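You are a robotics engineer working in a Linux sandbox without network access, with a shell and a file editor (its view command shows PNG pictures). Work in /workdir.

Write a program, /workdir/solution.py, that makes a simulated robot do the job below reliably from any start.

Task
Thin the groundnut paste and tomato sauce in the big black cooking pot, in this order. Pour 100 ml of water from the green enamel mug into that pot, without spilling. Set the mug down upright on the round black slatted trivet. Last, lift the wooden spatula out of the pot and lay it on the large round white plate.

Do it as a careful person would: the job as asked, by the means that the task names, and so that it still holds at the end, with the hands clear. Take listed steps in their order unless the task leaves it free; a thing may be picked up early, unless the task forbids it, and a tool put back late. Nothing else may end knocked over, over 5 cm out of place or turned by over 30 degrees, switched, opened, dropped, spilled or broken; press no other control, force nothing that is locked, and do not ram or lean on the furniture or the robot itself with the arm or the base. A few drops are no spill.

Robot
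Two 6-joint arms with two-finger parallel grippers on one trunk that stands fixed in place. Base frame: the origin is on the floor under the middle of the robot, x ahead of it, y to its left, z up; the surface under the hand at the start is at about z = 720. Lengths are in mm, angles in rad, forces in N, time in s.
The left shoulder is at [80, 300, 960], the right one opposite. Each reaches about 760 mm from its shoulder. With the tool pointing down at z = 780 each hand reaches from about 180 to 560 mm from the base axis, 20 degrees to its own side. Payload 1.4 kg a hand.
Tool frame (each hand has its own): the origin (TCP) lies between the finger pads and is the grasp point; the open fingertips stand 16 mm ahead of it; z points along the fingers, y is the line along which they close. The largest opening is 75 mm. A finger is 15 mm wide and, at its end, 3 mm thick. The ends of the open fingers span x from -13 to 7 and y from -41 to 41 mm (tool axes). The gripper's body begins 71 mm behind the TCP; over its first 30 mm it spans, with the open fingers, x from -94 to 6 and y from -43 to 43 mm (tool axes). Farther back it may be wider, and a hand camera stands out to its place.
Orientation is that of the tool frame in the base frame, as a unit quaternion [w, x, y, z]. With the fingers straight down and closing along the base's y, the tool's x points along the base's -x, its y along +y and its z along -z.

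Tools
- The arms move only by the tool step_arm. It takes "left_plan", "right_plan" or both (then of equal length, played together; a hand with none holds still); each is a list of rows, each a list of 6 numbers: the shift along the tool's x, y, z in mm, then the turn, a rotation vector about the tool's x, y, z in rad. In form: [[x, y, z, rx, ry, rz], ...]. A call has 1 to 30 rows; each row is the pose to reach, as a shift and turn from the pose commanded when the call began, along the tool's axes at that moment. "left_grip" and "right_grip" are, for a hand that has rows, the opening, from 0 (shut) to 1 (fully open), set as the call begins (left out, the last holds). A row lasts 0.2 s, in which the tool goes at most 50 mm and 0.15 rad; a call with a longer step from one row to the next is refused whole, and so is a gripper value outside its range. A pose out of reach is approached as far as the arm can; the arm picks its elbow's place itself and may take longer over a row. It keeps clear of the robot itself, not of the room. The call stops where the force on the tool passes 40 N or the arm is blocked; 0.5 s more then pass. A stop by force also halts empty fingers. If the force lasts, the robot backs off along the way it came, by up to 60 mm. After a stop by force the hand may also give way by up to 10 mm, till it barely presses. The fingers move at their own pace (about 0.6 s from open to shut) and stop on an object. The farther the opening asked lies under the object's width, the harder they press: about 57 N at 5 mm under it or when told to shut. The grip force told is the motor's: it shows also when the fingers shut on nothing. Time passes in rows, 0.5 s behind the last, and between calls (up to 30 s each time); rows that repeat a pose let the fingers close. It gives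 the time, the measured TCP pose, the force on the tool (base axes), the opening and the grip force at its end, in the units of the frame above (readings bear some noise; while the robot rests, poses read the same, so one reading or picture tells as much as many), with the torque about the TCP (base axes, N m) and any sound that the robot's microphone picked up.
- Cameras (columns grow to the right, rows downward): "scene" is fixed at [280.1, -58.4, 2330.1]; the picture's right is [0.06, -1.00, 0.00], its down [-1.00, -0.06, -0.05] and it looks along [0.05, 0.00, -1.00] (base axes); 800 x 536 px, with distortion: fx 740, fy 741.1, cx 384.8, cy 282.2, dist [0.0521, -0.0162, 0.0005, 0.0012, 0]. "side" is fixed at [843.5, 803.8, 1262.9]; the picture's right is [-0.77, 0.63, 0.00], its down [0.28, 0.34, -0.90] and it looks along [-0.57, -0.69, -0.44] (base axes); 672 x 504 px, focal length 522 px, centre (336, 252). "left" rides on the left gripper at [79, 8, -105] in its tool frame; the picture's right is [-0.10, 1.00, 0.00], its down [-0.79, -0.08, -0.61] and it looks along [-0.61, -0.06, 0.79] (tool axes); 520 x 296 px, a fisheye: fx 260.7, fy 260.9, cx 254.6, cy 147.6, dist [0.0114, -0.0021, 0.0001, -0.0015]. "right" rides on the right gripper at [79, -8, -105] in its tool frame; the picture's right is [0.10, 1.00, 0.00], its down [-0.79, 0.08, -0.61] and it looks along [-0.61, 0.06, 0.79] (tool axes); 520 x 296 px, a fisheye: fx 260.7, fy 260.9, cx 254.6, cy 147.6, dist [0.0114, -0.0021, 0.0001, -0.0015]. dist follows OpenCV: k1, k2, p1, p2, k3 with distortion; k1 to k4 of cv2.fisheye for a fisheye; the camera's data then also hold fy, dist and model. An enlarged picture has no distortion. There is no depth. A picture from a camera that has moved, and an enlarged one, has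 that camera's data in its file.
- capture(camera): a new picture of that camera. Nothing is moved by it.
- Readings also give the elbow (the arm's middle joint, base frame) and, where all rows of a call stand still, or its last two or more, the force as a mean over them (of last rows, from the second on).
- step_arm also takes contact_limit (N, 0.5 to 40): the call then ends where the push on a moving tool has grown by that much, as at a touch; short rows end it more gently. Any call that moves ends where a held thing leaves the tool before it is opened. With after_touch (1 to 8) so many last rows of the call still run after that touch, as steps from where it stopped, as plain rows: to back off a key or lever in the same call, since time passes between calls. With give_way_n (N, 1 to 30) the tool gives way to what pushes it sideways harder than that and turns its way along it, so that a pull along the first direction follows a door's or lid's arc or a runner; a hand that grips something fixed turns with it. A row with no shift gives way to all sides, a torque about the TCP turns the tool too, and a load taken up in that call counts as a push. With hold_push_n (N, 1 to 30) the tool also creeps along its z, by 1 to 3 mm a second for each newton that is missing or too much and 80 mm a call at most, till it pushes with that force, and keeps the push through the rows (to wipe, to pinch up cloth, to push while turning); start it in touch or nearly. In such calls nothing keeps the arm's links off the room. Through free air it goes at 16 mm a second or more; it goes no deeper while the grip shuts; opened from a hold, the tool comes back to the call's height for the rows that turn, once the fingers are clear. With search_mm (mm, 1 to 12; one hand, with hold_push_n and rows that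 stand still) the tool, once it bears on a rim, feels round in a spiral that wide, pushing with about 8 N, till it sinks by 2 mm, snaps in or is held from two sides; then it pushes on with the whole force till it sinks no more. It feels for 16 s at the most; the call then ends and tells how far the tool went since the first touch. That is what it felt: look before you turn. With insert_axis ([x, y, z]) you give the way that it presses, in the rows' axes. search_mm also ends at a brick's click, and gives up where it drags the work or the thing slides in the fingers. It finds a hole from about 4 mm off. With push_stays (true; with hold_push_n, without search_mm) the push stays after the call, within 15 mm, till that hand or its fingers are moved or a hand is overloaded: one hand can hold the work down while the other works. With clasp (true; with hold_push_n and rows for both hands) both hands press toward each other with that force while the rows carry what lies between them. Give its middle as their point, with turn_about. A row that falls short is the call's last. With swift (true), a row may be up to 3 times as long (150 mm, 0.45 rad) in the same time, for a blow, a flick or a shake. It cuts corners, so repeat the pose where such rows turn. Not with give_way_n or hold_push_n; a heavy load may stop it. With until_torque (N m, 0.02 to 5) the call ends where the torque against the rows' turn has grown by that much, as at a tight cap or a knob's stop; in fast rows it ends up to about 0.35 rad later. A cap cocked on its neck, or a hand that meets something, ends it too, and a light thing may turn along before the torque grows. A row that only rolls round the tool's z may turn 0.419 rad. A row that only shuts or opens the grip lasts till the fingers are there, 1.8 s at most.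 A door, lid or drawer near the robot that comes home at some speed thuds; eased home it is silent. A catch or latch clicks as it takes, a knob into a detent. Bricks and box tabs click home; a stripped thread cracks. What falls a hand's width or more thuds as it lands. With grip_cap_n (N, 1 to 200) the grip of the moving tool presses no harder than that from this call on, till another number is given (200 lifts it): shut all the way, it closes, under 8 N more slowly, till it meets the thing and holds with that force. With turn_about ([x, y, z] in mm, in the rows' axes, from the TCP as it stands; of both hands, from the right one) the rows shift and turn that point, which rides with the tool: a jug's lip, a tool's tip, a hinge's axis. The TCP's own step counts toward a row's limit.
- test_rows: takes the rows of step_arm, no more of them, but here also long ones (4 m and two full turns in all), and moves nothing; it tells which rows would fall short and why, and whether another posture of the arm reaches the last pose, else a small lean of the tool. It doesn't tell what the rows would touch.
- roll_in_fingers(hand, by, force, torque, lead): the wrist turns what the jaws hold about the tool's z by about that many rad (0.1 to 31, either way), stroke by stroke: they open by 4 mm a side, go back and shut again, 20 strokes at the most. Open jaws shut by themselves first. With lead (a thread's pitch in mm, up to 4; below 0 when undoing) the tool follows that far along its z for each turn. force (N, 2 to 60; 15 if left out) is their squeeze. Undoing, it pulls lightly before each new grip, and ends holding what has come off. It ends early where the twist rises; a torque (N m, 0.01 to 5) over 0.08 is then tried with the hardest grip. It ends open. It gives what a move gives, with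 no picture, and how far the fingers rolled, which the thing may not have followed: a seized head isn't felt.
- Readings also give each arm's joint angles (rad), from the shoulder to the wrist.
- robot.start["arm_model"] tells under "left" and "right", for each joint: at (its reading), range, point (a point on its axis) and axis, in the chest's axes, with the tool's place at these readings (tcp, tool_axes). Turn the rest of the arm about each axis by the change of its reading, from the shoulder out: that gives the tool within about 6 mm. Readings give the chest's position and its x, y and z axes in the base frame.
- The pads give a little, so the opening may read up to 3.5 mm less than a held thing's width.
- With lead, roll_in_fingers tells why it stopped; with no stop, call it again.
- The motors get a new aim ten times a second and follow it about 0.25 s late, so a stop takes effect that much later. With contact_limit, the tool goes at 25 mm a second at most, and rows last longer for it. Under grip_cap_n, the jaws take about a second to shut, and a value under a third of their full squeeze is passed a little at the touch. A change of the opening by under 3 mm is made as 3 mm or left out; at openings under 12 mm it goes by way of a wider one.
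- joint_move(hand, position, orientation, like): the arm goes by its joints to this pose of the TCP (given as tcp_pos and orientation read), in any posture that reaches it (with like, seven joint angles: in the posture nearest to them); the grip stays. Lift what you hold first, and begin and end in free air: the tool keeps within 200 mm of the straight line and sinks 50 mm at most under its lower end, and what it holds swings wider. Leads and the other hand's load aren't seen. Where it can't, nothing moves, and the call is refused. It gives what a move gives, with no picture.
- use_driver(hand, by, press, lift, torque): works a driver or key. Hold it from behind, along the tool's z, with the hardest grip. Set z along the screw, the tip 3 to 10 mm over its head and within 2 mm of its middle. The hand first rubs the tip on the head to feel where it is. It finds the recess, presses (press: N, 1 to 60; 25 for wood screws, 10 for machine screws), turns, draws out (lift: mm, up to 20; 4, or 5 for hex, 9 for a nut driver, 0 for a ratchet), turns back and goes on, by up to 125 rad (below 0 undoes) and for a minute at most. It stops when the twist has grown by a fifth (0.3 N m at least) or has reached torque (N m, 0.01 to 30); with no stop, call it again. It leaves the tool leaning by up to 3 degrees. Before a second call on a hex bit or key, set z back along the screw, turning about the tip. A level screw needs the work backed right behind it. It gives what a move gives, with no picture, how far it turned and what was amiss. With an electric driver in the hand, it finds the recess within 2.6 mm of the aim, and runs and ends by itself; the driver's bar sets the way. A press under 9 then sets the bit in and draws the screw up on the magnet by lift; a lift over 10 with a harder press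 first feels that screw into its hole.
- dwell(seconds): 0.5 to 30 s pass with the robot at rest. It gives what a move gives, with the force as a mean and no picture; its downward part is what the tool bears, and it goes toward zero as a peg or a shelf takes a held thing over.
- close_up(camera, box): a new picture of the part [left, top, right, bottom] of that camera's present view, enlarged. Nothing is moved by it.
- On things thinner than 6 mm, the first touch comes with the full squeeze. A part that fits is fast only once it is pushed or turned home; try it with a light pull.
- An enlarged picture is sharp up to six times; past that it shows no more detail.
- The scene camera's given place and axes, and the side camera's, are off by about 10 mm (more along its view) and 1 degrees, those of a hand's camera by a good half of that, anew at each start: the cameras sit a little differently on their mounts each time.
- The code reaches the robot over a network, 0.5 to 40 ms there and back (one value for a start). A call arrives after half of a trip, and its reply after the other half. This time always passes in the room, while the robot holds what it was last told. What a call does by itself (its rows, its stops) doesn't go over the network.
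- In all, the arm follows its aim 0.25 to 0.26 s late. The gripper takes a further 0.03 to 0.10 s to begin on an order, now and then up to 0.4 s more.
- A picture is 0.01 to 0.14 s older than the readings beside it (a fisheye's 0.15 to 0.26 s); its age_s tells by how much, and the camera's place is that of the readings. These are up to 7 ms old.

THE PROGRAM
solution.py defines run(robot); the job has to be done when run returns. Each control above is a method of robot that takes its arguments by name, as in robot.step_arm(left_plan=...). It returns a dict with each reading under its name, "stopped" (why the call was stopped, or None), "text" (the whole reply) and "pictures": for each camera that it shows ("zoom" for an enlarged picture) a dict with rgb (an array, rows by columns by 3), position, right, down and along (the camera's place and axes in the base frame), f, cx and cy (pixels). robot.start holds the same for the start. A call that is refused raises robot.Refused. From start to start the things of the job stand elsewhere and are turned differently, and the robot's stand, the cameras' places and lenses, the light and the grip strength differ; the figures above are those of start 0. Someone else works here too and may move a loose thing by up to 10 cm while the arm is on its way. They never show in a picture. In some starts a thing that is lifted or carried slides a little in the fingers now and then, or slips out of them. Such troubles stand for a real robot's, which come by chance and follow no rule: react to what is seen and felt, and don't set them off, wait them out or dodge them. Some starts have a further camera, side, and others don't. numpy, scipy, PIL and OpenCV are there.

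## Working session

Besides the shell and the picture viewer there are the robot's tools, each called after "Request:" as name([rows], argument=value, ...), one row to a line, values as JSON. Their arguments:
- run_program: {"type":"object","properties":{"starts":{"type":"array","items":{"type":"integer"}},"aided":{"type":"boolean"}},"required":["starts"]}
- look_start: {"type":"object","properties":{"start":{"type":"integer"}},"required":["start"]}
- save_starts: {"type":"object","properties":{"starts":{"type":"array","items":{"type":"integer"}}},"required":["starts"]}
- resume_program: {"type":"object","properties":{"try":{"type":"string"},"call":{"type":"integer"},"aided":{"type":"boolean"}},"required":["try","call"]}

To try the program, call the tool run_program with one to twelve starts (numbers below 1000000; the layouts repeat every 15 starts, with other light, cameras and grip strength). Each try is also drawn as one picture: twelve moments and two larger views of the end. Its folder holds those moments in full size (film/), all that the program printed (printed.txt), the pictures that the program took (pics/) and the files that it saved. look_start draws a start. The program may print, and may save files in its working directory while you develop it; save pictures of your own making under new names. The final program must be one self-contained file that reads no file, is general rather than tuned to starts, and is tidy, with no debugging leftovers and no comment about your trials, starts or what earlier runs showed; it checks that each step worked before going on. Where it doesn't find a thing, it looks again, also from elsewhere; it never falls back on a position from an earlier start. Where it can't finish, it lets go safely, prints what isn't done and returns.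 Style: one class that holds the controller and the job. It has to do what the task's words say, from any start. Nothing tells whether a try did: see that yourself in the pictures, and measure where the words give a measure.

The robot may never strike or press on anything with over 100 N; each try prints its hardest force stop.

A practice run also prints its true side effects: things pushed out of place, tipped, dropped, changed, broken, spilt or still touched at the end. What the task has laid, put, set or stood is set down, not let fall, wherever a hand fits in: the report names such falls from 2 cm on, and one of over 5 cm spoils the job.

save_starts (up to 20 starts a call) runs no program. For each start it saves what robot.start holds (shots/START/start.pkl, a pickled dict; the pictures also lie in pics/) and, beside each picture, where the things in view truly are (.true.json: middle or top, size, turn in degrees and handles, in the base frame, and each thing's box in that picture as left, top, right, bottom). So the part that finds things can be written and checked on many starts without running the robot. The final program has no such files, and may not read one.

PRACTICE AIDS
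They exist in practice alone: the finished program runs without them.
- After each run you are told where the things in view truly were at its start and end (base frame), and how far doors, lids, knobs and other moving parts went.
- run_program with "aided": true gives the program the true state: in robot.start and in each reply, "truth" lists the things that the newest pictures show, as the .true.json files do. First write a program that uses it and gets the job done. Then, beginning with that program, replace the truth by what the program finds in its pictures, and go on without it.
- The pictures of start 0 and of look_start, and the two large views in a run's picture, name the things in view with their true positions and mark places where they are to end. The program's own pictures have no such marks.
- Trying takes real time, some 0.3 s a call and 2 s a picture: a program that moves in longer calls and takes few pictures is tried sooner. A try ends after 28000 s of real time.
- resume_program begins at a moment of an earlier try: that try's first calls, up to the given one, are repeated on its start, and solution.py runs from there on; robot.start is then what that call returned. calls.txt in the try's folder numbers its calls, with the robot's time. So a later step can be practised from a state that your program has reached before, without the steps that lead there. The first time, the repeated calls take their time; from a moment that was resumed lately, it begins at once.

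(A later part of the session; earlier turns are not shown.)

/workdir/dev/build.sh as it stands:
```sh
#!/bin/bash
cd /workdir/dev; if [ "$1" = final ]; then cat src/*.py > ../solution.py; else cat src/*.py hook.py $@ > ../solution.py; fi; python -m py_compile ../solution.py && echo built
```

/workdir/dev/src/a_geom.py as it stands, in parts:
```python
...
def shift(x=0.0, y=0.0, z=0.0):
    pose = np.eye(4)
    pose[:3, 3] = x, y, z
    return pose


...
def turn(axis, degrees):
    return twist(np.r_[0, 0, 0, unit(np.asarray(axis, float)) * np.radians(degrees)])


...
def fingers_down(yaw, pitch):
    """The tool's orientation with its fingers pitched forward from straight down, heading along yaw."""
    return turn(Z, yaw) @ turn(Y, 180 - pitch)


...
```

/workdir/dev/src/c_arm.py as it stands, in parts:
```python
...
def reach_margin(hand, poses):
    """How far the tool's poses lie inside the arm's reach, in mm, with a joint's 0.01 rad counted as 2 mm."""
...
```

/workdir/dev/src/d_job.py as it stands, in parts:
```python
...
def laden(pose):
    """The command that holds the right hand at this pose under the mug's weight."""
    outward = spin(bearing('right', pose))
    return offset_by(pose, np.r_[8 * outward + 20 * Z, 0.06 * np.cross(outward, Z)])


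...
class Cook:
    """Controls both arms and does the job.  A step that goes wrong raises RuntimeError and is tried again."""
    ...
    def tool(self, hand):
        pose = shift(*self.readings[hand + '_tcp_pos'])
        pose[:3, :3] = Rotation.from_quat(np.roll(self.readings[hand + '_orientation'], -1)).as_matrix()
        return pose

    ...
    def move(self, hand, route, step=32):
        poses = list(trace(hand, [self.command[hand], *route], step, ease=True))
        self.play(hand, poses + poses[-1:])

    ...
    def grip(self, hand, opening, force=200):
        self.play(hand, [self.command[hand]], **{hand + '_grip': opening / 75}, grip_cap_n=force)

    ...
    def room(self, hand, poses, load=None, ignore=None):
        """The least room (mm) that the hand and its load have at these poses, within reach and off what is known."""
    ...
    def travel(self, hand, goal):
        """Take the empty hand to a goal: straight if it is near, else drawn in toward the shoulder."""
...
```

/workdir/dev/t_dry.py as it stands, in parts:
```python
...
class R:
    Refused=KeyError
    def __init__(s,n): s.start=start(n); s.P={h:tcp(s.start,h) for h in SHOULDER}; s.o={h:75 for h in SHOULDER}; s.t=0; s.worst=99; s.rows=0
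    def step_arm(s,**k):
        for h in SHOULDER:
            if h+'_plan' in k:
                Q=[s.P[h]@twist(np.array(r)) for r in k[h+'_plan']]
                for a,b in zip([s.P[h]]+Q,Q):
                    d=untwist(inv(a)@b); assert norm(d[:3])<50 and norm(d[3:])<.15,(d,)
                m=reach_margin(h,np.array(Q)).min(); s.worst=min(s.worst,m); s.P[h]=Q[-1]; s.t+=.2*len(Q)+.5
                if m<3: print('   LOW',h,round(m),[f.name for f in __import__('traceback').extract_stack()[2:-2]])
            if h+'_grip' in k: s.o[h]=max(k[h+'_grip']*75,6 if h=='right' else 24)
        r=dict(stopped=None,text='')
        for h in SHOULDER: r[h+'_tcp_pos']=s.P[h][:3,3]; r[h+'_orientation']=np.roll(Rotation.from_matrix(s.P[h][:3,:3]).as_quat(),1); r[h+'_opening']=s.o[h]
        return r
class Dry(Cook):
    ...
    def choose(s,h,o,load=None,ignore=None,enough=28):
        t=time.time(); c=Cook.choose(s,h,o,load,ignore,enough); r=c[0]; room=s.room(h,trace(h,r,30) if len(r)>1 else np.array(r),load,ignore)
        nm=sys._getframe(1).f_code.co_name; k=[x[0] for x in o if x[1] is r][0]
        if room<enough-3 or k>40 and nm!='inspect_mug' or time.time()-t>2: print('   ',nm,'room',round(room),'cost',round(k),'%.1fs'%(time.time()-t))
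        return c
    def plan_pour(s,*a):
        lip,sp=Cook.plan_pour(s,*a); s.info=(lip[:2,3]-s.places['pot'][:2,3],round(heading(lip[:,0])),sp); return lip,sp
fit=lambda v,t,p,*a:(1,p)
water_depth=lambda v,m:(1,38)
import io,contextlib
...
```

```bash
cd /workdir/dev; sed -n 1,330p src/d_job.py
```

```text
# ---------------------------------------------------------------- the job

# The tool in the mug's frame (origin in the middle of the rim): it pinches the wall on the right.
PINCH = shift(0, -40.5, -11) @ turn(X, 9) @ fingers_down(0, 35)
HEIGHTS = {'pot': POT_HEIGHT, 'plate': PLATE_HEIGHT, 'trivet': TRIVET_HEIGHT, 'mug': MUG_HEIGHT}
# For each thing: the step of its search, the bands of its fit, and the share of its outline that must be found.
SEEKING = {'pot': (3, (6, 3, 2), 0.5), 'plate': (3, (6, 3), 0.4), 'trivet': (2.5, (5, 3), 0.35),
           'mug': (1, (2, 1, 0.6), 0.45), 'spatula': (2, (4, 2, 1.5), 0.45)}


def around(point, radius):
    """The corners of a cube round a point."""
    return point + radius * np.array(list(itertools.product((-1, 1), repeat=3)))


def polar(hand, degrees, radius, z):
    """A level frame at this heading and distance from the hand's shoulder, with its x pointing outward."""
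    return shift(*SHOULDER[hand][:2], z) @ turn(Z, degrees) @ shift(radius)


def distance(hand, pose):
    return norm(pose[:2, 3] - SHOULDER[hand][:2])


def laden(pose):
    """The command that holds the right hand at this pose under the mug's weight."""
    outward = spin(bearing('right', pose))
    return offset_by(pose, np.r_[8 * outward + 20 * Z, 0.06 * np.cross(outward, Z)])


def pouring(lip, spout, tilt):
    """The mug's pose when it is tipped over the frame lip, along that frame's x, by the side that heads to spout."""
    return lip @ shift(z=25 + 82 * np.cos(np.radians(tilt))) @ turn(Y, tilt) @ shift(-MUG_RIM) @ turn(Z, -spout)


class Cook:
    """Controls both arms and does the job.  A step that goes wrong raises RuntimeError and is tried again."""

    def __init__(self, robot):
        self.robot, self.readings = robot, robot.start
        self.command = {hand: self.tool(hand) for hand in SHOULDER}
        self.mount, self.lens_fix = {}, {camera: np.eye(4) for camera in ('left', 'right', 'scene')}
        self.places, self.handle, self.holding = {}, 0.0, dict.fromkeys(SHOULDER)
        self.full = self.left_in_mug = None
        self.to_do = ['pour the water', 'set the mug on the trivet', 'lay the spatula on the plate']

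    # ------------------------------------------------------------ moving

    def tool(self, hand):
        pose = shift(*self.readings[hand + '_tcp_pos'])
        pose[:3, :3] = Rotation.from_quat(np.roll(self.readings[hand + '_orientation'], -1)).as_matrix()
        return pose

    def play(self, hand, poses, **options):
        for first in range(0, len(poses), 30):
            part = poses[first:first + 30]
            rows = [untwist(inv(self.command[hand]) @ pose).tolist() for pose in part]
            self.readings = self.robot.step_arm(**{hand + '_plan': rows}, **options)
            self.command[hand] = part[-1]
            if self.readings['stopped'] or 'out of reach' in self.readings['text']:
                self.command[hand] = self.tool(hand)
                raise RuntimeError(self.readings['stopped'] or f'the {hand} hand fell short of its aim')

    def move(self, hand, route, step=32):
        poses = list(trace(hand, [self.command[hand], *route], step, ease=True))
        self.play(hand, poses + poses[-1:])

    def steer(self, hand, goal, step=12):
        """Move by what is missing to the goal, so that the arm's sag and lag are made up for."""
        self.move(hand, [offset_by(self.command[hand], offset_between(self.tool(hand), goal))], step)

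    def wait(self, hand, seconds):
        self.play(hand, [self.command[hand]] * int(np.ceil(seconds / 0.2)))

    def grip(self, hand, opening, force=200):
        self.play(hand, [self.command[hand]], **{hand + '_grip': opening / 75}, grip_cap_n=force)

    def check_hold(self, hand):
        thing = self.holding[hand]
        least, most = (2.5, 14) if thing == 'mug' else (14, 40)
        if not least < self.readings[hand + '_opening'] < most:
            self.holding[hand] = None
            raise RuntimeError(f'the {thing} is not in the fingers')

    def lower(self, hand, most):
        """Go down in small steps till the hand stays behind; give how far it went."""
        start = self.tool(hand)[2, 3]
        lags = []
        for _ in range(int(most / 4)):
            self.play(hand, [shift(z=-2) @ self.command[hand], shift(z=-4) @ self.command[hand]])
            lags.append(self.tool(hand)[2, 3] - self.command[hand][2, 3])
            if len(lags) > 3 and lags[-1] - lags[-3] > 5:
                return start - self.tool(hand)[2, 3]
        raise RuntimeError(f'the {self.holding[hand]} did not come to rest')

    # ------------------------------------------------------------ planning

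    def room(self, hand, poses, load=None, ignore=None):
        """The least room (mm) that the hand and its load have at these poses, within reach and off what is known."""
        balls = placed(poses, HAND_BALLS if load is None else np.r_[HAND_BALLS, load])
        centres = balls[..., :3]
        from_pot = centres - self.places['pot'][:3, 3]
        gaps = [norm(centres - np.clip(centres, *BEAM), axis=-1),
                np.hypot(norm(from_pot[..., :2], axis=-1) - POT_BORE - 4, np.maximum(from_pot[..., 2], 0)) - 5]
        if ignore != 'spatula' and 'spatula' in self.places:
            spatula = placed(self.places['spatula'], SPATULA_BALLS)
            gaps.append((norm(centres[..., None, :] - spatula[:, :3], axis=-1) - spatula[:, 3]).min(-1))
        if hand == 'right' and load is not None:
            poses = np.array([laden(pose) for pose in poses])
        return min((np.min(gaps, 0) - balls[..., 3]).min(), reach_margin(hand, poses).min())

    def choose(self, hand, options, load=None, ignore=None, enough=28):
        """Of the options (cost, route, ...), the cheapest one, with want of room counted as a cost."""
        best, chosen = np.inf, None
        for option in sorted(options, key=lambda option: option[0]):
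            if option[0] >= best:
                break
            route = option[1]
            room = self.room(hand, np.array(route), load, ignore)
            if len(route) > 1 and option[0] + 3 * (enough - room) < best:
                room = min(room, self.room(hand, trace(hand, route, 30), load, ignore))
            cost = option[0] + 3 * max(0, enough - room)
            if room > 0 and cost < best:
                best, chosen = cost, option
        if chosen is None:
            raise RuntimeError(f'the {hand} hand finds no clear way')
        return chosen[1:]

    def ready(self, hand, degrees, z=985):
        return polar(hand, degrees, 285, z) @ fingers_down(0, 20)

    def travel(self, hand, goal):
        """Take the empty hand to a goal: straight if it is near, else drawn in toward the shoulder."""
        here = self.command[hand]
        start, end = bearing(hand, here), bearing(hand, goal)
        options = [(0, [here, goal])] if abs(end - start) < 25 else []
        for z in (985, 1020):
            inward = [self.ready(hand, start, z), self.ready(hand, end, z)]
            options += [(z - 980, [here, *inward, goal]), (z - 970, [here, shift(z=50) @ here, *inward, goal])]
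        route, = self.choose(hand, options) if 'pot' in self.places else options[-4][1:]
        self.move(hand, route[1:])

    def park(self, hand):
        """Swing the hand out to its own side, clear of the table and of the scene camera's view."""
        goal = self.ready(hand, 65 if hand == 'left' else -65)
        if norm(untwist(inv(self.command[hand]) @ goal)) > 1:
            self.travel(hand, goal)

    # ------------------------------------------------------------ looking

    def look(self, camera):
        picture = self.robot.capture(camera=camera)['pictures'][camera]
        return dict(make_view(picture, camera_pose(picture) @ self.lens_fix[camera]), camera=camera)

    def enlarge(self, view, points):
        """A new, enlarged picture of the part of a view that holds these points."""
        pixels, size = project(view, points), view['rgb'].shape[1::-1]
        low, high = np.clip(pixels.min(0), 0, size), np.clip(pixels.max(0), 0, size)
        if (high - low).min() < 16:
            return view
        box = [int(edge) for edge in (*low, *high)]
        picture = self.robot.close_up(camera=view['camera'], box=box)['pictures']['zoom']
        return dict(make_view(picture, view['pose']), camera=view['camera'])

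    def tool_in(self, view):
        """Where the hand was when its camera took this view."""
        return view['pose'] @ inv(self.mount[view['camera']])

    def calibrate(self, hand):
        """Find how the hand's camera truly sits, from where it shows the open fingers."""
        for attempt in range(3):
            view = self.look(hand)
            tips = self.tool(hand)
            _, tips = search(view, 'fingers', [tips], 16, 0.5, np.arange(0.8, 1.25, 0.025), level=False)
            share, tips = fit(view, 'fingers', tips, (2, 1, 0.6), (6, 6, 6, 0.5, 0.5, 0.5))
            if share > 0.6:
                self.mount[hand] = inv(tips) @ view['pose']
                self.lens_fix[hand] = inv(view['pose']) @ self.tool(hand) @ self.mount[hand]
                return
            self.move(hand, [self.ready(hand, 0.6 * bearing(hand, self.command[hand]))])
        raise RuntimeError(f'the {hand} camera does not show its fingers')

    def find(self, view, thing, guess, reach, level=True, poses=None):
        """The pose of a thing within reach of a guess, or None."""
        step, bands, least = SEEKING[thing]
        if view['camera'] == 'scene':
            _, pose = search(view, thing, poses or [guess], reach, step, (0.99, 1, 1.01))
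            share, pose = fit(view, thing, pose, bands, (20, 20, 3, 0.5, 0.5, 6))
        else:
            if reach > 60:
                _, guess = search(view, thing, poses or [guess], reach, 1.5 * step, np.arange(0.9, 1.11, 0.025), level)
                poses, reach = None, 20
            _, pose = search(view, thing, poses or leaning(guess, 4), reach, step, np.arange(0.86, 1.15, 0.02), level)
            spread = (20, 20, 20, 2, 6, 6) if thing == 'spatula' else (20, 20, 20, 5, 5, 0.1)
            share, pose = fit(view, thing, pose, bands, spread)
        return pose if share > least else None

    def survey(self, *things):
        """Park both hands and find these things with the scene camera."""
        for attempt in range(3):
            for hand in SHOULDER:
                self.park(hand)
                if attempt:
                    self.move(hand, [self.ready(hand, (55 + 15 * attempt) * np.sign(SHOULDER[hand][1]))])
            view = self.look('scene')
            missing = [thing for thing in things if not self.spot(view, thing)]
            if not missing:
                return view
        raise RuntimeError('cannot find the ' + ' or the '.join(missing))

    def spot(self, view, thing):
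        """Find a thing anywhere before the robot in the scene camera's view, and note its place."""
        if thing == 'mug':
            pose = self.spot_mug(view)
        elif thing == 'spatula':
            pose = self.spot_spatula(view)
        else:
            side = {'pot': 0, 'plate': 250, 'trivet': -250}[thing]
            guess = shift(380, side, TABLE_Z + HEIGHTS[thing])
            if thing == 'pot' and 'pot' not in self.places:
                _, near = search(view, thing, [guess], 420, 3, np.arange(0.95, 1.051, 0.01))
                _, near = fit(view, thing, near, (5, 3), (20, 20, 30, 0.1, 0.1, 0.1))
                self.lens_fix['scene'] = shift(z=(guess[2, 3] - near[2, 3]) / view['pose'][2, 2])
                view['pose'] = view['pose'] @ self.lens_fix['scene']
            pose = self.find(view, thing, guess, 420)
        if pose is not None:
            self.places[thing] = pose
        return pose is not None

    def spot_mug(self, view):
        """The mug is a rim of its size by a patch of green, with a green handle."""
        grid = np.stack(np.meshgrid(np.arange(220, 780, 3), np.arange(-680, 250, 3), [TABLE_Z + 60]), -1)[:, :, 0]
        green = np.nan_to_num(greenness(sample(view['rgb'], project(view, grid)))) > 0.05
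        _, _, sizes, middles = cv2.connectedComponentsWithStats(green.astype(np.uint8))
        guesses = [shift(*grid[int(row), int(column), :2], TABLE_Z + MUG_HEIGHT)
                   for (column, row), size in zip(middles[1:], sizes[1:, cv2.CC_STAT_AREA]) if size > 5]
        rims = [search(view, 'mug', [guess], 80, 1.5) for guess in guesses]
        for _, guess in sorted(rims, key=lambda rim: -rim[0])[:3]:
            close = self.enlarge(view, around(guess[:3, 3], 90))
            pose = self.find(close, 'mug', guess, 15)
            if pose is not None:
                share, self.handle = handle_heading(close, pose)
                if share > 0.3:
                    return pose

    def spot_spatula(self, view):
        """The spatula leans in the pot, or lies flat on the plate or the table."""
        leaning_in = shift(*self.places['pot'][:2, 3], TABLE_Z + 96)
        guesses = [search(view, 'spatula', [base @ turn(Z, yaw) @ turn(Y, slope) for yaw in range(0, 360, 4)], reach, 3)
                   for base, slope, reach in ((leaning_in, 34, 130), (shift(420, 200, TABLE_Z + 20), 0, 380))]
        guess = max(guesses, key=lambda guess: guess[0])[1]
        return self.find(view, 'spatula', guess, 10, poses=[guess @ turn(Z, yaw) for yaw in (-2, 0, 2)])

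    # ------------------------------------------------------------ the mug

    def inspect_mug(self):
        """Look into the standing mug with the right hand's camera; note its place and give its water and the view."""
        for attempt in range(4):
            mug, options = self.places['mug'], []
            for pitch, slant, swing in itertools.product((15, 22, 30), (38, 44), (0, -15, 15, -30)):
                eye = shift(*mug[:3, 3]) @ turn(Z, bearing('right', mug) + swing) @ turn(Y, -slant) @ shift(z=255)
                goal = fingers_down(heading(eye[:, 0]), pitch)
                goal[:3, 3] = eye[:3, 3] - goal[:3, :3] @ self.mount['right'][:3, 3]
                if pitch + 16 < slant:
                    options.append((pitch + slant + abs(swing + 10 * attempt), [goal]))
            self.travel('right', self.choose('right', options)[0][0])
            view = self.look('right')
            seen = self.find(view, 'mug', shift(*mug[:3, 3]), 120)
            if seen is None:
                self.survey('pot', 'spatula', 'mug')
                continue
            self.places['mug'] = seen
            close = self.enlarge(view, apply(seen, 56 * spin(np.arange(0, 360, 30))))
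            share, seen = fit(close, 'mug', seen, (1.5, 1, 0.6), (10, 10, 10, 3, 3, 0.1))
            if share > 0.6 and angle_between(seen[:3, 2], view['pose'][:3, 3] - seen[:3, 3]) < 52:
                self.places['mug'] = seen
                clearness, depth = water_depth(close, seen)
                if clearness > 0.015:
                    return volume_at(depth), view
        raise RuntimeError('cannot see the water in the mug')

    def plan_pinch(self):
        """The heading for the hand that keeps the fingers off the mug's handle and the hand off the spatula."""
        mug, options = self.places['mug'], []
        for swing in range(-60, 61, 4):
            yaw = bearing('right', mug) + swing
            tool = shift(*mug[:3, 3]) @ turn(Z, yaw) @ PINCH
            if not -36 < wrap(self.handle - yaw + 90) < 50:
                near_spout = max(0, 45 - abs(wrap(self.handle - yaw - 108)))
                options.append((abs(swing) + 1.5 * near_spout, [tool @ shift(z=-55), tool, shift(z=60) @ tool], yaw))
        return self.choose('right', options, enough=20)[1]

    def see_mug_near(self, guess, reach):
        """The mug as the right hand's camera shows it from close by, and the hand's pose at that moment."""
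        view = self.look('right')
        poses = [guess @ turn(Y, pitch) @ turn(X, roll) for pitch in range(-12, 13, 4) for roll in (-5, 0, 5)]
        return self.find(view, 'mug', guess, reach, level=False, poses=poses), self.tool_in(view)

    def take_mug(self, yaw):
        self.grip('right', 42)
        mug = facing(self.places['mug'], yaw)
        self.move('right', [mug @ PINCH @ shift(z=-100), mug @ PINCH @ shift(z=-55)], 20)
        for back, near in ((55, (6, 4, 8)), (0, (3.5, 2, 3))):
            if not back:
                self.steer('right', mug @ PINCH @ shift(z=-3), 8)
            for attempt in range(4):
                seen, tool = self.see_mug_near(mug, 25)
                if seen is None:
                    if not back:
                        self.move('right', [self.command['right'] @ shift(z=-55)], 12)
                    raise RuntimeError('the mug is no longer where it was')
                mug = facing(seen, yaw)
                goal = mug @ PINCH @ shift(z=-back)
                if (abs(untwist(inv(tool) @ goal)[:3]) < near).all() or attempt == 3:
                    break
                self.steer('right', goal, 8)
        self.places['mug'] = mug
        self.grip('right', 19)
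        for force in (4, 12, 200):
            self.grip('right', 0, force)
        self.holding['right'] = 'mug'
        self.check_hold('right')
        self.move('right', [shift(z=25) @ laden(self.command['right'])], 8)
        self.check_hold('right')

    def feel_pinch(self, pinch):
        """The tool's pose in the held mug's frame, as the hand's camera shows it."""
        seen, tool = self.see_mug_near(self.tool('right') @ inv(pinch), 14)
```

```bash
cd /workdir/dev; sed -n 331,800p src/d_job.py
```

```text
        if seen is None:
            return pinch
        mug = tool @ inv(pinch)
        axis = np.cross(mug[:3, 2], seen[:3, 2])
        return inv(offset_by(mug, np.r_[(seen - mug)[:3, 3], axis])) @ tool

    @staticmethod
    def mug_load(pinch, handle):
        return placed(inv(pinch), np.r_[MUG_BALLS, placed(turn(Z, handle), HANDLE_BALLS)])

    # ------------------------------------------------------------ pouring

    def plan_pour(self, pinch, handle, tilts):
        """Where to hold the lip and which side to pour from, so that the stream and the drips stay in the pot."""
        pot, options = shift(*self.places['pot'][:3, 3]), []
        spatula = placed(self.places['spatula'], SPATULA_BALLS)
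        for swing, ahead, aside in itertools.product((85, 100, 115, 130), (0, 15, 30), range(-60, 61, 20)):
            lip = pot @ turn(Z, bearing('right', pot) + swing) @ shift(ahead, aside)
            wet = apply(lip, np.outer((-80, 0, 25, 50), X))
            inside = POT_BORE - norm(wet - pot[:3, 3], axis=1).max()
            off_spatula = norm(wet[1:, None, :2] - spatula[:, :2], axis=-1) - spatula[:, 3]
            splash = np.maximum(25 - off_spatula, 0) * np.clip((spatula[:, 2] - TABLE_Z - 30) / 60, 0.2, 1)
            cost = 2 * max(0, 55 - inside) + splash.max() + 0.05 * abs(swing - 100)
            for spout in (80, 92, 105, 120, 135):
                near_handle = max(0, 45 - abs(wrap(handle - spout)))
                options.append((cost + 0.1 * abs(spout - 105) + 1.5 * near_handle,
                                [pouring(lip, spout, tilt) @ pinch for tilt in tilts], lip, spout))
        return self.choose('right', options, self.mug_load(pinch, handle), enough=22)[1:]

    def watch_pot(self, pinch, handle, tilts):
        """Set the left hand's camera beside the pot and plan the pour; give the plan and the pot as it sees it."""
        for attempt in range(4):
            lip, spout = self.plan_pour(pinch, handle, tilts)
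            options = []
            for aside, far in itertools.product((45, 35, 55), (360, 320)):
                eye = lip @ shift(-25) @ turn(Z, -aside) @ shift(far, 0, 165)
                goal = fingers_down(heading(lip[:, 0]) - aside - 135, 60) @ turn(Z, 30)
                goal[:3, 3] = eye[:3, 3] - goal[:3, :3] @ self.mount['left'][:3, 3]
                options.append((abs(aside - 45) + (360 - far) / 5, [goal]))
            goal = self.choose('left', options)[0][0]
            away = untwist(inv(self.command['left']) @ goal)
            if norm(away[:3]) > 50 or norm(away[3:]) > 0.2:
                self.travel('left', goal)
                self.grip('left', 0)
            before = shift(*self.places['pot'][:3, 3])
            pot = self.find(self.look('left'), 'pot', before, 130)
            if pot is None:
                self.park('left')
                view = self.look('scene')
                self.spot(view, 'pot') and self.spot(view, 'spatula')
                continue
            moved = shift(*(pot - before)[:2, 3])
            self.places['pot'], self.places['spatula'] = moved @ before, moved @ self.places['spatula']
            if norm(moved[:2, 3]) < 20:
                return moved @ lip, spout, pot
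        raise RuntimeError('cannot get a steady view of the pot')

    def see_tipped_mug(self, pot, guess, reach):
        """The pot and the held mug, the latter with the left camera's error taken out by the pot's level rim."""
        for attempt in range(2):
            view = self.look('left')
            share, pot = fit(view, 'pot', pot, (5, 3, 2), (10, 10, 10, 2, 2, 0.1))
            if share < 0.5:
                raise RuntimeError('the pot is no longer where it was')
            to_true = shift(*self.places['pot'][:3, 3]) @ inv(facing(pot, 0))
            near = inv(to_true) @ guess
            close = self.enlarge(view, around(near[:3, 3], 38 + reach))
            seen = self.find(close, 'mug', near, reach, level=False, poses=leaning(near, 4) + leaning(near, 9)[1:])
            if seen is not None:
                return pot, to_true @ seen
            reach += 20
        raise RuntimeError('cannot see the mug over the pot')

    def pour(self, yaw):
        """Tip the mug over the pot till it holds what is to stay in it."""
        handle = wrap(self.handle - yaw)
        last = tilt_holding(self.full - POUR_ML)
        first = min(30, tilt_holding(self.left_in_mug) - 15)
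        tilts = np.linspace(first, last + 3, 4)
        self.watch_pot(PINCH, handle, tilts)
        self.take_mug(yaw)
        pinch = self.feel_pinch(PINCH)
        lip, spout, pot = self.watch_pot(pinch, handle, tilts)
        start, entry = self.tool('right'), shift(z=12) @ pouring(lip, spout, first) @ pinch
        mug, options = self.places['mug'], []
        for z, inward, swing in itertools.product((960, 990, 1020), (0, 40, 80), (0, -8, 8)):
            raised = polar('right', bearing('right', mug) + swing, distance('right', mug) - inward, z) @ pinch
            options.append(((z - 960) / 6 + inward / 8 + abs(swing), [start, raised, entry]))
        route, = self.choose('right', options, self.mug_load(pinch, handle))
        self.move('right', [laden(pose) for pose in route[1:]], 18)
        self.check_hold('right')

        def tip(tilt, to, nudge=np.zeros(3), step=4):
            turned = pouring(lip, spout, to) @ inv(pouring(lip, spout, tilt))
            self.move('right', [shift(*nudge) @ turned @ self.command['right']], step)
            self.check_hold('right')

        error, reach = np.eye(4), 45
        for _ in range(25):
            guess = self.tool('right') @ inv(pinch)
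            pot, mug = self.see_tipped_mug(pot, guess @ error, reach)
            error, reach = inv(guess) @ mug, 14
            tilt = angle_between(mug[:3, 2], Z)
            lowest = facing(mug, heading(mug[:, 2])) @ shift(MUG_RIM)
            nudge = (pouring(lip, 0, tilt) @ shift(MUG_RIM) - lowest)[:3, 3]
            if tilt > last - 0.4:
                break
            if norm(nudge) > 14 and tilt < first + 8:
                tip(tilt, tilt, nudge, 10)
            else:
                by = np.clip(0.75 * (last - tilt), 0.7, 14)
                tip(tilt, tilt + by, nudge * (0.7 if by > 6 else 0))
        self.wait('right', 4)
        pot, mug = self.see_tipped_mug(pot, self.tool('right') @ inv(pinch) @ error, reach)
        self.left_in_mug = min(self.left_in_mug, volume_held(max(tilt, angle_between(mug[:3, 2], Z))))
        tip(tilt, tilt - 20, 8 * Z, 14)
        self.wait('right', 1.5)
        tip(tilt - 20, first, 8 * Z, 14)
        self.wait('right', 1.5)
        return pinch

    # ------------------------------------------------------------ setting the mug down

    def set_mug_down(self, pinch, handle):
        """Carry the mug to the trivet, set it down and draw the hand back."""
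        load = self.mug_load(pinch, handle)
        for attempt in range(3):
            self.spot(self.look('scene'), 'trivet')
            trivet, start, options = self.places['trivet'], self.tool('right'), []
            way, far = bearing('right', trivet), max(distance('right', trivet) - 115, 280)
            for swing, z in itertools.product((17, 10), (900, 935)):
                lookout = polar('right', way + swing, far, z) @ turn(Z, -swing) @ pinch
                lookout = offset_by(lookout, np.r_[0, 0, 0, np.radians(18) * spin(way + 90)])
                cost = 17 - swing + (z - 900) / 5
                if bearing('right', start) - way < 25:
                    options.append((cost, [start, lookout]))
                    continue
                for part, radius, high in itertools.product((0.3, 0.55), (500, 440, 380), (965, 995, 1025)):
                    between = polar('right', bearing('right', start) * (1 - part) + (way + swing) * part, radius, high)
                    above = polar('right', way + swing, far, high)
                    options.append((cost + (high - 965) / 6, [start, between @ pinch, above @ pinch, lookout]))
            route, = self.choose('right', options, load)
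            self.move('right', [laden(pose) for pose in route[1:]], 22)
            self.check_hold('right')
            trivet = self.find(self.look('right'), 'trivet', shift(*trivet[:3, 3]), 120)
            if trivet is not None:
                break
        else:
            raise RuntimeError('cannot see the trivet')
        self.places['trivet'] = trivet
        pinch, options = self.feel_pinch(pinch), []
        for swing, short in itertools.product((0, -15, 15, -30), (15, 0)):
            spot = facing(trivet, bearing('right', trivet)) @ shift(-short, 0, MUG_HEIGHT) @ turn(Z, swing)
            options.append((abs(swing) + 15 - short, [shift(z=28) @ spot @ pinch, spot @ pinch], spot))
        (above, _), spot = self.choose('right', options, self.mug_load(pinch, handle), enough=15)
        self.move('right', [laden(shift(z=25) @ spot @ shift(-25) @ pinch)], 18)
        self.steer('right', above)
        self.check_hold('right')
        self.look('right')
        self.lower('right', 60)
        self.places['mug'], self.handle = spot, heading(spot[:, 0]) + handle
        self.release_mug()

    def release_mug(self):
        self.grip('right', 16)
        self.grip('right', 38)
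        self.holding['right'] = None
        self.move('right', [self.tool('right') @ shift(z=-30), self.tool('right') @ shift(z=-90)], 14)

    def pour_and_stand(self):
        water, view = self.inspect_mug()
        if self.full is None:
            self.full = self.left_in_mug = water
            print(f'The mug holds {water:.0f} ml.')
        yaw = self.plan_pinch()
        handle = wrap(self.handle - yaw)
        pinch = self.pour(yaw)
        print(f'By the tilt, {self.full - self.left_in_mug:.1f} ml are poured.')
        self.set_mug_down(pinch, handle)
        water, view = self.inspect_mug()
        print(f'By the level, {self.full - water:.1f} ml are poured.')
        trivet = self.find(view, 'trivet', self.places['mug'] @ shift(z=-MUG_HEIGHT), 70)
        print('off centre', trivet is not None and (inv(trivet) @ self.places['mug'])[:3, 3])
        del self.to_do[:2]

    # ------------------------------------------------------------ the spatula

    def see_spatula(self, guess, reach):
        """The spatula as the left hand's camera shows it, and the hand's pose at that moment."""
        view = self.look('left')
        poses = [guess @ turn(Z, yaw) @ turn(Y, slope) for yaw in range(-6, 7, 2) for slope in (-5, 0, 5)]
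        return self.find(view, 'spatula', guess, reach, poses=poses), self.tool_in(view)

    def take_spatula(self):
        """Grip the handle near the spatula's middle; give the tool's pose in the spatula's frame."""
        spatula, options = self.places['spatula'], []
        for pitch, along in itertools.product((0, 8, 16, 24), (-5, 10)):
            hold = shift(along, 0, 3) @ fingers_down(0, pitch)
            options.append((abs(pitch - 8) / 2 + (along > 0), [spatula @ hold @ shift(z=-130), spatula @ hold], hold))
        (lookout, _), hold = self.choose('left', options, ignore='spatula', enough=20)
        self.grip('left', 75)
        self.travel('left', lookout)
        for back, reach in ((50, 110), (0, 20)):
            spatula, _ = self.see_spatula(spatula, reach)
            if spatula is None:
                raise RuntimeError('the spatula is no longer where it was')
            if not back:
                self.grip('left', 56)
            self.steer('left', spatula @ hold @ shift(z=-back - 2))
        for attempt in range(3):
            seen, tool = self.see_spatula(spatula, 12)
            if seen is None or (abs(untwist(inv(tool) @ seen @ hold)[:3]) < (10, 3, 3.5)).all():
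                break
            spatula = seen
            self.steer('left', spatula @ hold, 8)
        self.places['spatula'] = spatula
        self.grip('left', 0, 6)
        self.grip('left', 0)
        self.holding['left'] = 'spatula'
        self.check_hold('left')
        return inv(spatula) @ self.tool('left')

    def bare_heading(self, view):
        """The heading across the plate at which the spatula's ends, which jut out, have bare table under them."""
        ways = np.arange(0, 360, 2)
        grid = np.arange(148, 190, 4)[:, None, None] * spin(ways) + np.r_[self.places['plate'][:2, 3], TABLE_Z + 30]
        colour = np.log(sample(view['rgb'], project(view, grid)) + 10)
        odd = np.nan_to_num(norm(colour - np.nanmedian(colour, axis=(0, 1)), axis=-1)) > 0.5
        clutter = gaussian_filter1d((odd & (grid[..., 0] > 300)).mean(0), 5, mode='wrap')
        return lambda yaw: np.interp([yaw, yaw + 180], ways, clutter, period=360).sum()

    def lay_spatula(self):
        """Lift the spatula out of the pot and lay it across the plate."""
        clutter = self.bare_heading(self.survey('pot', 'plate', 'spatula'))
        hold = self.take_spatula()
        spatula, plate = self.places['spatula'], shift(*self.places['plate'][:3, 3])
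        load = placed(inv(hold), SPATULA_BALLS)
        yaw, slope = heading(spatula[:, 0]), -np.degrees(np.arcsin(spatula[2, 0]))
        lifted = shift(z=45) @ spatula
        options = []
        for way, z, still, inward in itertools.product(range(-60, 101, 10), (885, 910), (0, 0.35), (0, 40, 80)):
            out = polar('left', bearing('left', spatula), distance('left', spatula) - inward, z + 150 * still * (slope > 15))
            out = shift(*out[:3, 3]) @ turn(Z, yaw + 0.3 * wrap(way - yaw)) @ turn(Y, still * slope)
            over = shift(z=z - plate[2, 3]) @ plate @ turn(Z, way)
            route = [pose @ hold for pose in (lifted, out, over, plate @ turn(Z, way) @ shift(z=60))]
            options.append((100 * clutter(way) + abs(wrap(way - yaw)) / 5 + (z - 885) / 5 + inward / 20 + 5 * still, route, way))
        route, way = self.choose('left', options, load, ignore='spatula', enough=22)
        self.move('left', route[:1], 10)
        self.check_hold('left')
        self.move('left', route[1:3], 20)
        self.check_hold('left')
        view = self.look('left')
        plate = self.find(view, 'plate', plate, 120)
        if plate is None:
            raise RuntimeError('cannot see the plate')
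        seen, tool = self.see_spatula(self.tool('left') @ inv(hold), 15)
        if seen is not None:
            hold = inv(seen) @ tool
        self.places['plate'] = plate
        spot = facing(plate, way) @ shift(z=5)
        self.steer('left', shift(z=28) @ spot @ hold, 16)
        self.check_hold('left')
        self.look('left')
        self.lower('left', 60)
        self.grip('left', 50)
        self.holding['left'] = None
        self.places['spatula'] = spot
        self.move('left', [shift(z=110) @ self.tool('left')], 16)
        self.survey('plate', 'spatula', 'trivet', 'mug')
        print('spatula off centre', (inv(self.places['plate']) @ self.places['spatula'])[:3, 3])
        self.to_do.pop()

    # ------------------------------------------------------------ the whole job

    def run(self):
        try:
            self.survey('pot', 'plate', 'trivet', 'mug', 'spatula')
            for hand in SHOULDER:
                self.calibrate(hand)
            self.pour_and_stand()
            self.lay_spatula()
        except (RuntimeError, self.robot.Refused) as trouble:
            print(f'Stopped: {trouble}.')
        print('Not done: ' + '; '.join(self.to_do) + '.' if self.to_do else 'The job is done.')


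def run(robot):
    Cook(robot).run()
```

```bash
cd /workdir/dev; sed -i 's/^fit=lambda v,t,p,\*a:(1,p)/import dv\ndv.fit=lambda v,t,p,*a:(1,p)/; s/^water_depth=lambda/dv.water_depth=lambda/; s/Refused=KeyError/Refused=ZeroDivisionError/' t_dry.py; timeout 500 python t_dry.py 2>&1 | tail -120
```

```text
layout 0
Stopped: the right hand finds no clear way.
   t 78 cpu 0 pour (array([ 2.61, 24.86]), 137, 105) sp yaw 64
layout 1
    pour room 19 cost 0 0.0s
 Stopped: the right hand finds no clear way.
   t 78 cpu 0 pour (array([-0.24, 25.  ]), 144, 105) sp yaw 64
layout 2
    pour room 18 cost 0 0.0s
 Stopped: the right hand finds no clear way.
   t 77 cpu 1 pour (array([-36.01,  -1.83]), 149, 120) sp yaw 64
layout 3
   t 122 cpu 0 pour (array([ 1.15, 24.97]), 140, 105) sp yaw 60
layout 4
Stopped: the right hand finds no clear way.
   t 76 cpu 0 pour (array([-34.74,  -9.66]), 162, 105) sp yaw 64
layout 5
   t 120 cpu 0 pour (array([-15.8 ,  32.41]), 150, 105) sp yaw 60
layout 6
    pour room 23 cost 0 0.0s
 Stopped: the left hand finds no clear way.
   t 87 cpu 0 pour (array([ 2.9 , 35.94]), 119, 105) sp yaw 64
layout 7
    plan_pinch room 11 cost 56 0.0s
 Stopped: the left hand finds no clear way.
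   t 89 cpu 0 pour (array([-16.39,  32.12]), 151, 105) sp yaw 64
layout 8
    travel room 21 cost 5 0.0s
   t 120 cpu 0 pour (array([-36.02,   1.64]), 144, 105) sp yaw 60
layout 9
   t 121 cpu 0 pour (array([-36.06,   0.15]), 146, 105) sp yaw 60
layout 10
    plan_pinch room 105 cost 43 0.0s
 Stopped: the right hand finds no clear way.
   t 81 cpu 0 pour (array([-0.64, 24.99]), 145, 120) sp yaw 64
layout 11
    pour room 11 cost 0 0.0s
   t 119 cpu 1 pour (array([-52.92, -32.  ]), 135, 105) sp yaw 60
layout 12
   t 119 cpu 0 pour (array([-36.05,   0.78]), 145, 105) sp yaw 60
layout 13
   t 120 cpu 0 pour (array([ 1.98, 24.92]), 139, 105) sp yaw 60
layout 14
   t 120 cpu 0 pour (array([-36.04,   0.91]), 145, 105) sp yaw 60
```

```bash
cd /workdir/dev; python - <<'E'
s=open('t_dry.py').read()
s=s.replace("        t=time.time(); c=Cook.choose(s,h,o,load,ignore,enough);","""        t=time.time()
        try: c=Cook.choose(s,h,o,load,ignore,enough)
        except RuntimeError:
            print('    FAIL',[f.name for f in __import__('traceback').extract_stack()[-4:-1]])
            for x in sorted(o,key=lambda x:x[0])[:3]+o[-2:]: print('     ',[(p[:3,3].astype(int).tolist(),round(s.room(h,p[None],load,ignore)),round(float(reach_margin(h,laden(p) if h=='right' and load is not None else p)))) for p in x[1]])
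            raise
       """)
open('t_dry.py','w').write(s)
E
python t_dry.py 0 2 4 6 7 10
```

```text
layout 0
    FAIL ['pour_and_stand', 'inspect_mug', 'travel']
       [([268, -523, 878], -2, 115), ([303, -473, 937], 104, 128)]
       [([268, -523, 878], -2, 115), ([254, -508, 985], 108, 108), ([291, -465, 985], 108, 108), ([303, -473, 937], 104, 128)]
       [([268, -523, 878], -2, 115), ([268, -523, 928], 44, 144), ([254, -508, 985], 108, 108), ([291, -465, 985], 108, 108), ([303, -473, 937], 104, 128)]
       [([268, -523, 878], -2, 115), ([254, -508, 1020], 81, 81), ([291, -465, 1020], 81, 81), ([303, -473, 937], 104, 128)]
       [([268, -523, 878], -2, 115), ([268, -523, 928], 44, 144), ([254, -508, 1020], 81, 81), ([291, -465, 1020], 81, 81), ([303, -473, 937], 104, 128)]
 Stopped: the right hand finds no clear way.
   t 78 cpu 0 pour (array([ 2.61, 24.86]), 137, 105) sp yaw 64
layout 2
    pour room 18 cost 0 0.0s
     FAIL ['pour_and_stand', 'inspect_mug', 'travel']
       [([307, -380, 878], -7, 87), ([310, -320, 938], 101, 125)]
       [([307, -380, 878], -7, 87), ([331, -387, 985], 108, 108), ([344, -323, 985], 108, 108), ([310, -320, 938], 101, 125)]
       [([307, -380, 878], -7, 87), ([307, -380, 928], 43, 119), ([331, -387, 985], 108, 108), ([344, -323, 985], 108, 108), ([310, -320, 938], 101, 125)]
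       [([307, -380, 878], -7, 87), ([331, -387, 1020], 81, 81), ([344, -323, 1020], 81, 81), ([310, -320, 938], 101, 125)]
       [([307, -380, 878], -7, 87), ([307, -380, 928], 43, 119), ([331, -387, 1020], 81, 81), ([344, -323, 1020], 81, 81), ([310, -320, 938], 101, 125)]
 Stopped: the right hand finds no clear way.
   t 77 cpu 1 pour (array([-36.01,  -1.83]), 149, 120) sp yaw 64
layout 4
    FAIL ['pour_and_stand', 'inspect_mug', 'travel']
       [([298, -373, 878], -7, 81), ([301, -313, 937], 98, 124)]
       [([298, -373, 878], -7, 81), ([332, -383, 985], 108, 108), ([344, -316, 985], 108, 108), ([301, -313, 937], 98, 124)]
       [([298, -373, 878], -7, 81), ([298, -373, 928], 43, 114), ([332, -383, 985], 108, 108), ([344, -316, 985], 108, 108), ([301, -313, 937], 98, 124)]
       [([298, -373, 878], -7, 81), ([332, -383, 1020], 81, 81), ([344, -316, 1020], 81, 81), ([301, -313, 937], 98, 124)]
       [([298, -373, 878], -7, 81), ([298, -373, 928], 43, 114), ([332, -383, 1020], 81, 81), ([344, -316, 1020], 81, 81), ([301, -313, 937], 98, 124)]
 Stopped: the right hand finds no clear way.
   t 76 cpu 0 pour (array([-34.74,  -9.66]), 162, 105) sp yaw 64
layout 6
    pour room 23 cost 0 0.0s
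     FAIL ['run', 'lay_spatula', 'take_spatula']
       [([493, -5, 938], -45, -45), ([468, -57, 821], 18, 18)]
       [([499, 5, 929], -42, -42), ([474, -46, 812], 20, 20)]
       [([500, 8, 929], -41, -41), ([468, -57, 821], 22, 22)]
       [([478, -36, 949], -69, -69), ([468, -57, 821], 2, 2)]
       [([484, -25, 940], -61, -61), ([474, -46, 812], 7, 7)]
 Stopped: the left hand finds no clear way.
   t 87 cpu 0 pour (array([ 2.9 , 35.94]), 119, 105) sp yaw 64
layout 7
    plan_pinch room 11 cost 56 0.0s
     FAIL ['run', 'lay_spatula', 'take_spatula']
       [([493, 14, 938], -37, -37), ([468, -37, 821], 33, 34)]
       [([499, 25, 929], -36, -36), ([474, -26, 812], 35, 35)]
       [([500, 28, 929], -39, -39), ([468, -37, 821], 34, 36)]
       [([478, -16, 949], -51, -51), ([468, -37, 821], 23, 23)]
       [([484, -5, 940], -44, -44), ([474, -26, 812], 27, 27)]
 Stopped: the left hand finds no clear way.
   t 89 cpu 0 pour (array([-16.39,  32.12]), 151, 105) sp yaw 64
layout 10
    plan_pinch room 105 cost 43 0.0s
     FAIL ['pour_and_stand', 'inspect_mug', 'travel']
       [([313, -459, 878], -3, 111), ([334, -403, 937], 110, 128)]
       [([313, -459, 878], -3, 111), ([301, -451, 985], 108, 108), ([326, -400, 985], 108, 108), ([334, -403, 937], 110, 128)]
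       [([313, -459, 878], -3, 111), ([313, -459, 928], 44, 140), ([301, -451, 985], 108, 108), ([326, -400, 985], 108, 108), ([334, -403, 937], 110, 128)]
       [([313, -459, 878], -3, 111), ([301, -451, 1020], 81, 81), ([326, -400, 1020], 81, 81), ([334, -403, 937], 110, 128)]
       [([313, -459, 878], -3, 111), ([313, -459, 928], 44, 140), ([301, -451, 1020], 81, 81), ([326, -400, 1020], 81, 81), ([334, -403, 937], 110, 128)]
 Stopped: the right hand finds no clear way.
   t 81 cpu 0 pour (array([-0.64, 24.99]), 145, 120) sp yaw 64
```

```bash
cd /workdir/dev; python - <<'E'
p='src/d_job.py'; s=open(p).read()
s=s.replace("""        self.move('right', [self.tool('right') @ shift(z=-30), self.tool('right') @ shift(z=-90)], 14)""",
"""        drawn = self.tool('right') @ shift(z=-35)
        self.move('right', [drawn, shift(z=75) @ drawn], 14)""")
old=s[s.index("        for pitch, along in itertools.product((0, 8, 16, 24), (-5, 10)):"):s.index("        self.grip('left', 75)\n        self.travel('left', lookout)")]
new="""        for pitch, roll, along in itertools.product((0, 8, 16, 24), range(-24, 25, 6), (-5, 10)):
            hold = shift(along, 0, 3) @ turn(X, roll) @ fingers_down(0, pitch)
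            cost = abs(pitch - 8) / 2 + 2 * abs(roll) + (along > 0)
            options.append((cost, [spatula @ hold @ shift(z=-52), spatula @ hold], hold))
        _, hold = self.choose('left', options, ignore='spatula', enough=20)
        options = [(abs(roll), [spatula @ turn(X, roll) @ hold @ shift(z=-130)]) for roll in range(-30, 31, 5)]
        (lookout,), = self.choose('left', options)
"""
s=s.replace(old,new)
open(p,'w').write(s)
E
python t_dry.py
```

```text
layout 0
   t 122 cpu 0 pour (array([ 2.61, 24.86]), 137, 105) sp yaw 60
layout 1
    pour room 19 cost 0 0.0s
   t 121 cpu 0 pour (array([-0.24, 25.  ]), 144, 105) sp yaw 60
layout 2
    pour room 18 cost 0 0.0s
   t 119 cpu 1 pour (array([-36.01,  -1.83]), 149, 120) sp yaw 60
layout 3
   t 122 cpu 0 pour (array([ 1.15, 24.97]), 140, 105) sp yaw 60
layout 4
   t 118 cpu 0 pour (array([-34.74,  -9.66]), 162, 105) sp yaw 60
layout 5
   t 121 cpu 0 pour (array([-15.8 ,  32.41]), 150, 105) sp yaw 60
layout 6
    pour room 23 cost 0 0.0s
   t 122 cpu 0 pour (array([ 2.9 , 35.94]), 119, 105) sp yaw 60
layout 7
    plan_pinch room 11 cost 56 0.0s
   t 123 cpu 0 pour (array([-16.39,  32.12]), 151, 105) sp yaw 60
layout 8
   t 120 cpu 0 pour (array([-36.02,   1.64]), 144, 105) sp yaw 60
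layout 9
   t 121 cpu 0 pour (array([-36.06,   0.15]), 146, 105) sp yaw 60
layout 10
    plan_pinch room 105 cost 43 0.0s
   t 124 cpu 0 pour (array([-0.64, 24.99]), 145, 120) sp yaw 60
layout 11
    pour room 11 cost 0 0.0s
   t 119 cpu 1 pour (array([-52.92, -32.  ]), 135, 105) sp yaw 60
layout 12
   t 119 cpu 0 pour (array([-36.05,   0.78]), 145, 105) sp yaw 60
layout 13
   t 120 cpu 0 pour (array([ 1.98, 24.92]), 139, 105) sp yaw 60
layout 14
   t 120 cpu 0 pour (array([-36.04,   0.91]), 145, 105) sp yaw 60
```

```bash
cd /workdir/dev; ./build.sh
```

```text
built
```

Request:
run_program(starts=[0,3], aided=true)

```text
start 0: the program ran to its end; ended at 162 s after 107 calls; force stops 0; side effects: none; picture: runs/006_start0/film.png
truly, at the start (base frame, mm): enamel mug middle [461.0, -278.0, 760.0], turned 17.0 degrees; black cooking pot middle [480.0, 18.0, 780.0], turned 180.0 degrees; trivet top [341.0, -513.0, 738.0], turned -13.0 degrees; wooden spatula middle [420.0, -55.0, 816.0], turned 64.0 degrees; dinner plate middle [366.0, 333.0, 732.0], turned -87.0 degrees; front left ring knob middle [617.0, -255.0, 767.0], turned to 0.0 degrees (shut 0.0, open 160.0); back left ring knob middle [617.0, -365.0, 767.0], turned to 0.0 degrees (shut 0.0, open 160.0); trivet middle [341.0, -513.0, 729.0], turned -13.0 degrees; groundnut bowl middle [625.0, 308.0, 754.0], turned 180.0 degrees; kitchen scale tare button middle [589.0, 448.0, 739.0], slid to -0.0 (shut 0.0, open 2.0); milk jug middle [615.0, 143.0, 770.0], turned -80.0 degrees; plastic jug middle [670.0, -423.0, 937.0], turned -4.0 degrees; back right ring knob middle [617.0, -500.0, 767.0], turned to 0.0 degrees (shut 0.0, open 160.0); groundnut paste middle [533.0,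 -22.0, 743.0]; large burner cap middle [758.0, -299.0, 830.0], turned -180.0 degrees; kitchen scale middle [675.0, 503.0, 729.0], turned -90.0 degrees
truly, at the end (base frame, mm): enamel mug middle [347.0, -520.0, 778.0], turned -25.0 degrees; black cooking pot middle [480.0, 18.0, 780.0], turned 180.0 degrees; trivet top [341.0, -513.0, 738.0], turned -13.0 degrees; wooden spatula middle [362.0, 332.0, 748.0], turned 47.0 degrees; dinner plate middle [366.0, 333.0, 732.0], turned -87.0 degrees; trivet middle [341.0, -513.0, 729.0], turned -13.0 degrees
truly, parts that move: front left ring knob turns from 0 (shut) to 160 (open) degrees: 0 at the start, 0 to 0 on the way, 0 at the end; back left ring knob turns from 0 (shut) to 160 (open) degrees: 0 at the start, 0 to 0 on the way, 0 at the end; kitchen scale tare button slides from 0 (shut) to 2 (open) mm: -0 at the start, -0 to -0 on the way, -0 at the end; back right ring knob turns from 0 (shut) to 160 (open) degrees: 0 at the start, 0 to 0 on the way, 0 at the end; front right ring knob turns from 0 (shut) to 160 (open) degrees: 0 at the start, 0 to 0 on the way, 0 at the end
The mug holds 182 ml.
By the tilt, 99.4 ml are poured.
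By the level, 83.7 ml are poured.
off centre [-7.7  1.7 83.4]
spatula off centre [  1.6  10.3 -27.5]
The job is done.

start 3: the program ran to its end; ended at 37 s after 23 calls; force stops 0; side effects: none; picture: runs/006_start3/film.png
truly, at the start (base frame, mm): enamel mug middle [405.0, -264.0, 760.0], turned -180.0 degrees; black cooking pot middle [430.0, 16.0, 780.0], turned 180.0 degrees; trivet top [460.0, -508.0, 738.0], turned 109.0 degrees; wooden spatula middle [370.0, -57.0, 816.0], turned 64.0 degrees; dinner plate middle [336.0, 423.0, 732.0], turned 89.0 degrees; front left ring knob middle [567.0, -255.0, 767.0], turned to 0.0 degrees (shut 0.0, open 160.0); back left ring knob middle [567.0, -365.0, 767.0], turned to 0.0 degrees (shut 0.0, open 160.0); groundnut bowl middle [575.0, 306.0, 754.0], turned 180.0 degrees; kitchen scale tare button middle [539.0, 446.0, 739.0], slid to -0.0 (shut 0.0, open 2.0); milk jug middle [565.0, 141.0, 770.0], turned -80.0 degrees; trivet middle [460.0, -508.0, 729.0], turned 109.0 degrees; plastic jug middle [620.0, -423.0, 937.0], turned -4.0 degrees; back right ring knob middle [567.0, -500.0, 767.0], turned to 0.0 degrees (shut 0.0, open 160.0); large burner cap middle [708.0, -299.0, 830.0], turned -180.0 degrees; groundnut paste middle [483.0, -24.0, 743.0]; kitchen scale middle [625.0, 501.0, 729.0], turned -90.0 degrees
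truly, at the end (base frame, mm): enamel mug middle [458.0, -267.0, 760.0], turned -162.0 degrees; black cooking pot middle [430.0, 16.0, 780.0], turned 180.0 degrees; trivet top [460.0, -508.0, 738.0], turned 109.0 degrees; wooden spatula middle [370.0, -57.0, 816.0], turned 64.0 degrees; dinner plate middle [336.0, 423.0, 732.0], turned 89.0 degrees; front left ring knob middle [567.0, -255.0, 767.0], turned to 0.0 degrees (shut 0.0, open 160.0); back left ring knob middle [567.0, -365.0, 767.0], turned to 0.0 degrees (shut 0.0, open 160.0); trivet middle [460.0, -508.0, 729.0], turned 109.0 degrees; back right ring knob middle [567.0, -500.0, 767.0], turned to 0.0 degrees (shut 0.0, open 160.0); large burner cap middle [708.0, -299.0, 830.0], turned -180.0 degrees; plastic jug middle [620.0, -423.0, 937.0], turned -4.0 degrees; groundnut bowl middle [575.0, 306.0, 754.0], turned 180.0 degrees; milk jug middle [565.0, 141.0, 770.0], turned -80.0 degrees; groundnut paste middle [483.0, -24.0, 743.0]; mortar middle [725.0, 281.0, 765.0], turned 180.0 degrees; kitchen scale tare button middle [539.0, 446.0, 739.0], slid to -0.0 (shut 0.0, open 2.0)
truly, parts that move: front left ring knob turns from 0 (shut) to 160 (open) degrees: 0 at the start, 0 to 0 on the way, 0 at the end; back left ring knob turns from 0 (shut) to 160 (open) degrees: 0 at the start, 0 to 0 on the way, 0 at the end; kitchen scale tare button slides from 0 (shut) to 2 (open) mm: -0 at the start, -0 to -0 on the way, -0 at the end; back right ring knob turns from 0 (shut) to 160 (open) degrees: 0 at the start, 0 to 0 on the way, 0 at the end; front right ring knob turns from 0 (shut) to 160 (open) degrees: 0 at the start, 0 to 0 on the way, 0 at the end
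The mug holds 161 ml.
Stopped: the mug is no longer where it was.
Not done: pour the water; set the mug on the trivet; lay the spatula on the plate.
```

```bash
cd /workdir; cat runs/006_start0/trace.txt | cut -c1-170
```

```text
cat: runs/006_start0/trace.txt: No such file or directory
```

```bash
cd /workdir; cat runs/006_start3/trace.txt | cut -c1-190
```

```text
cat: runs/006_start3/trace.txt: No such file or directory
```

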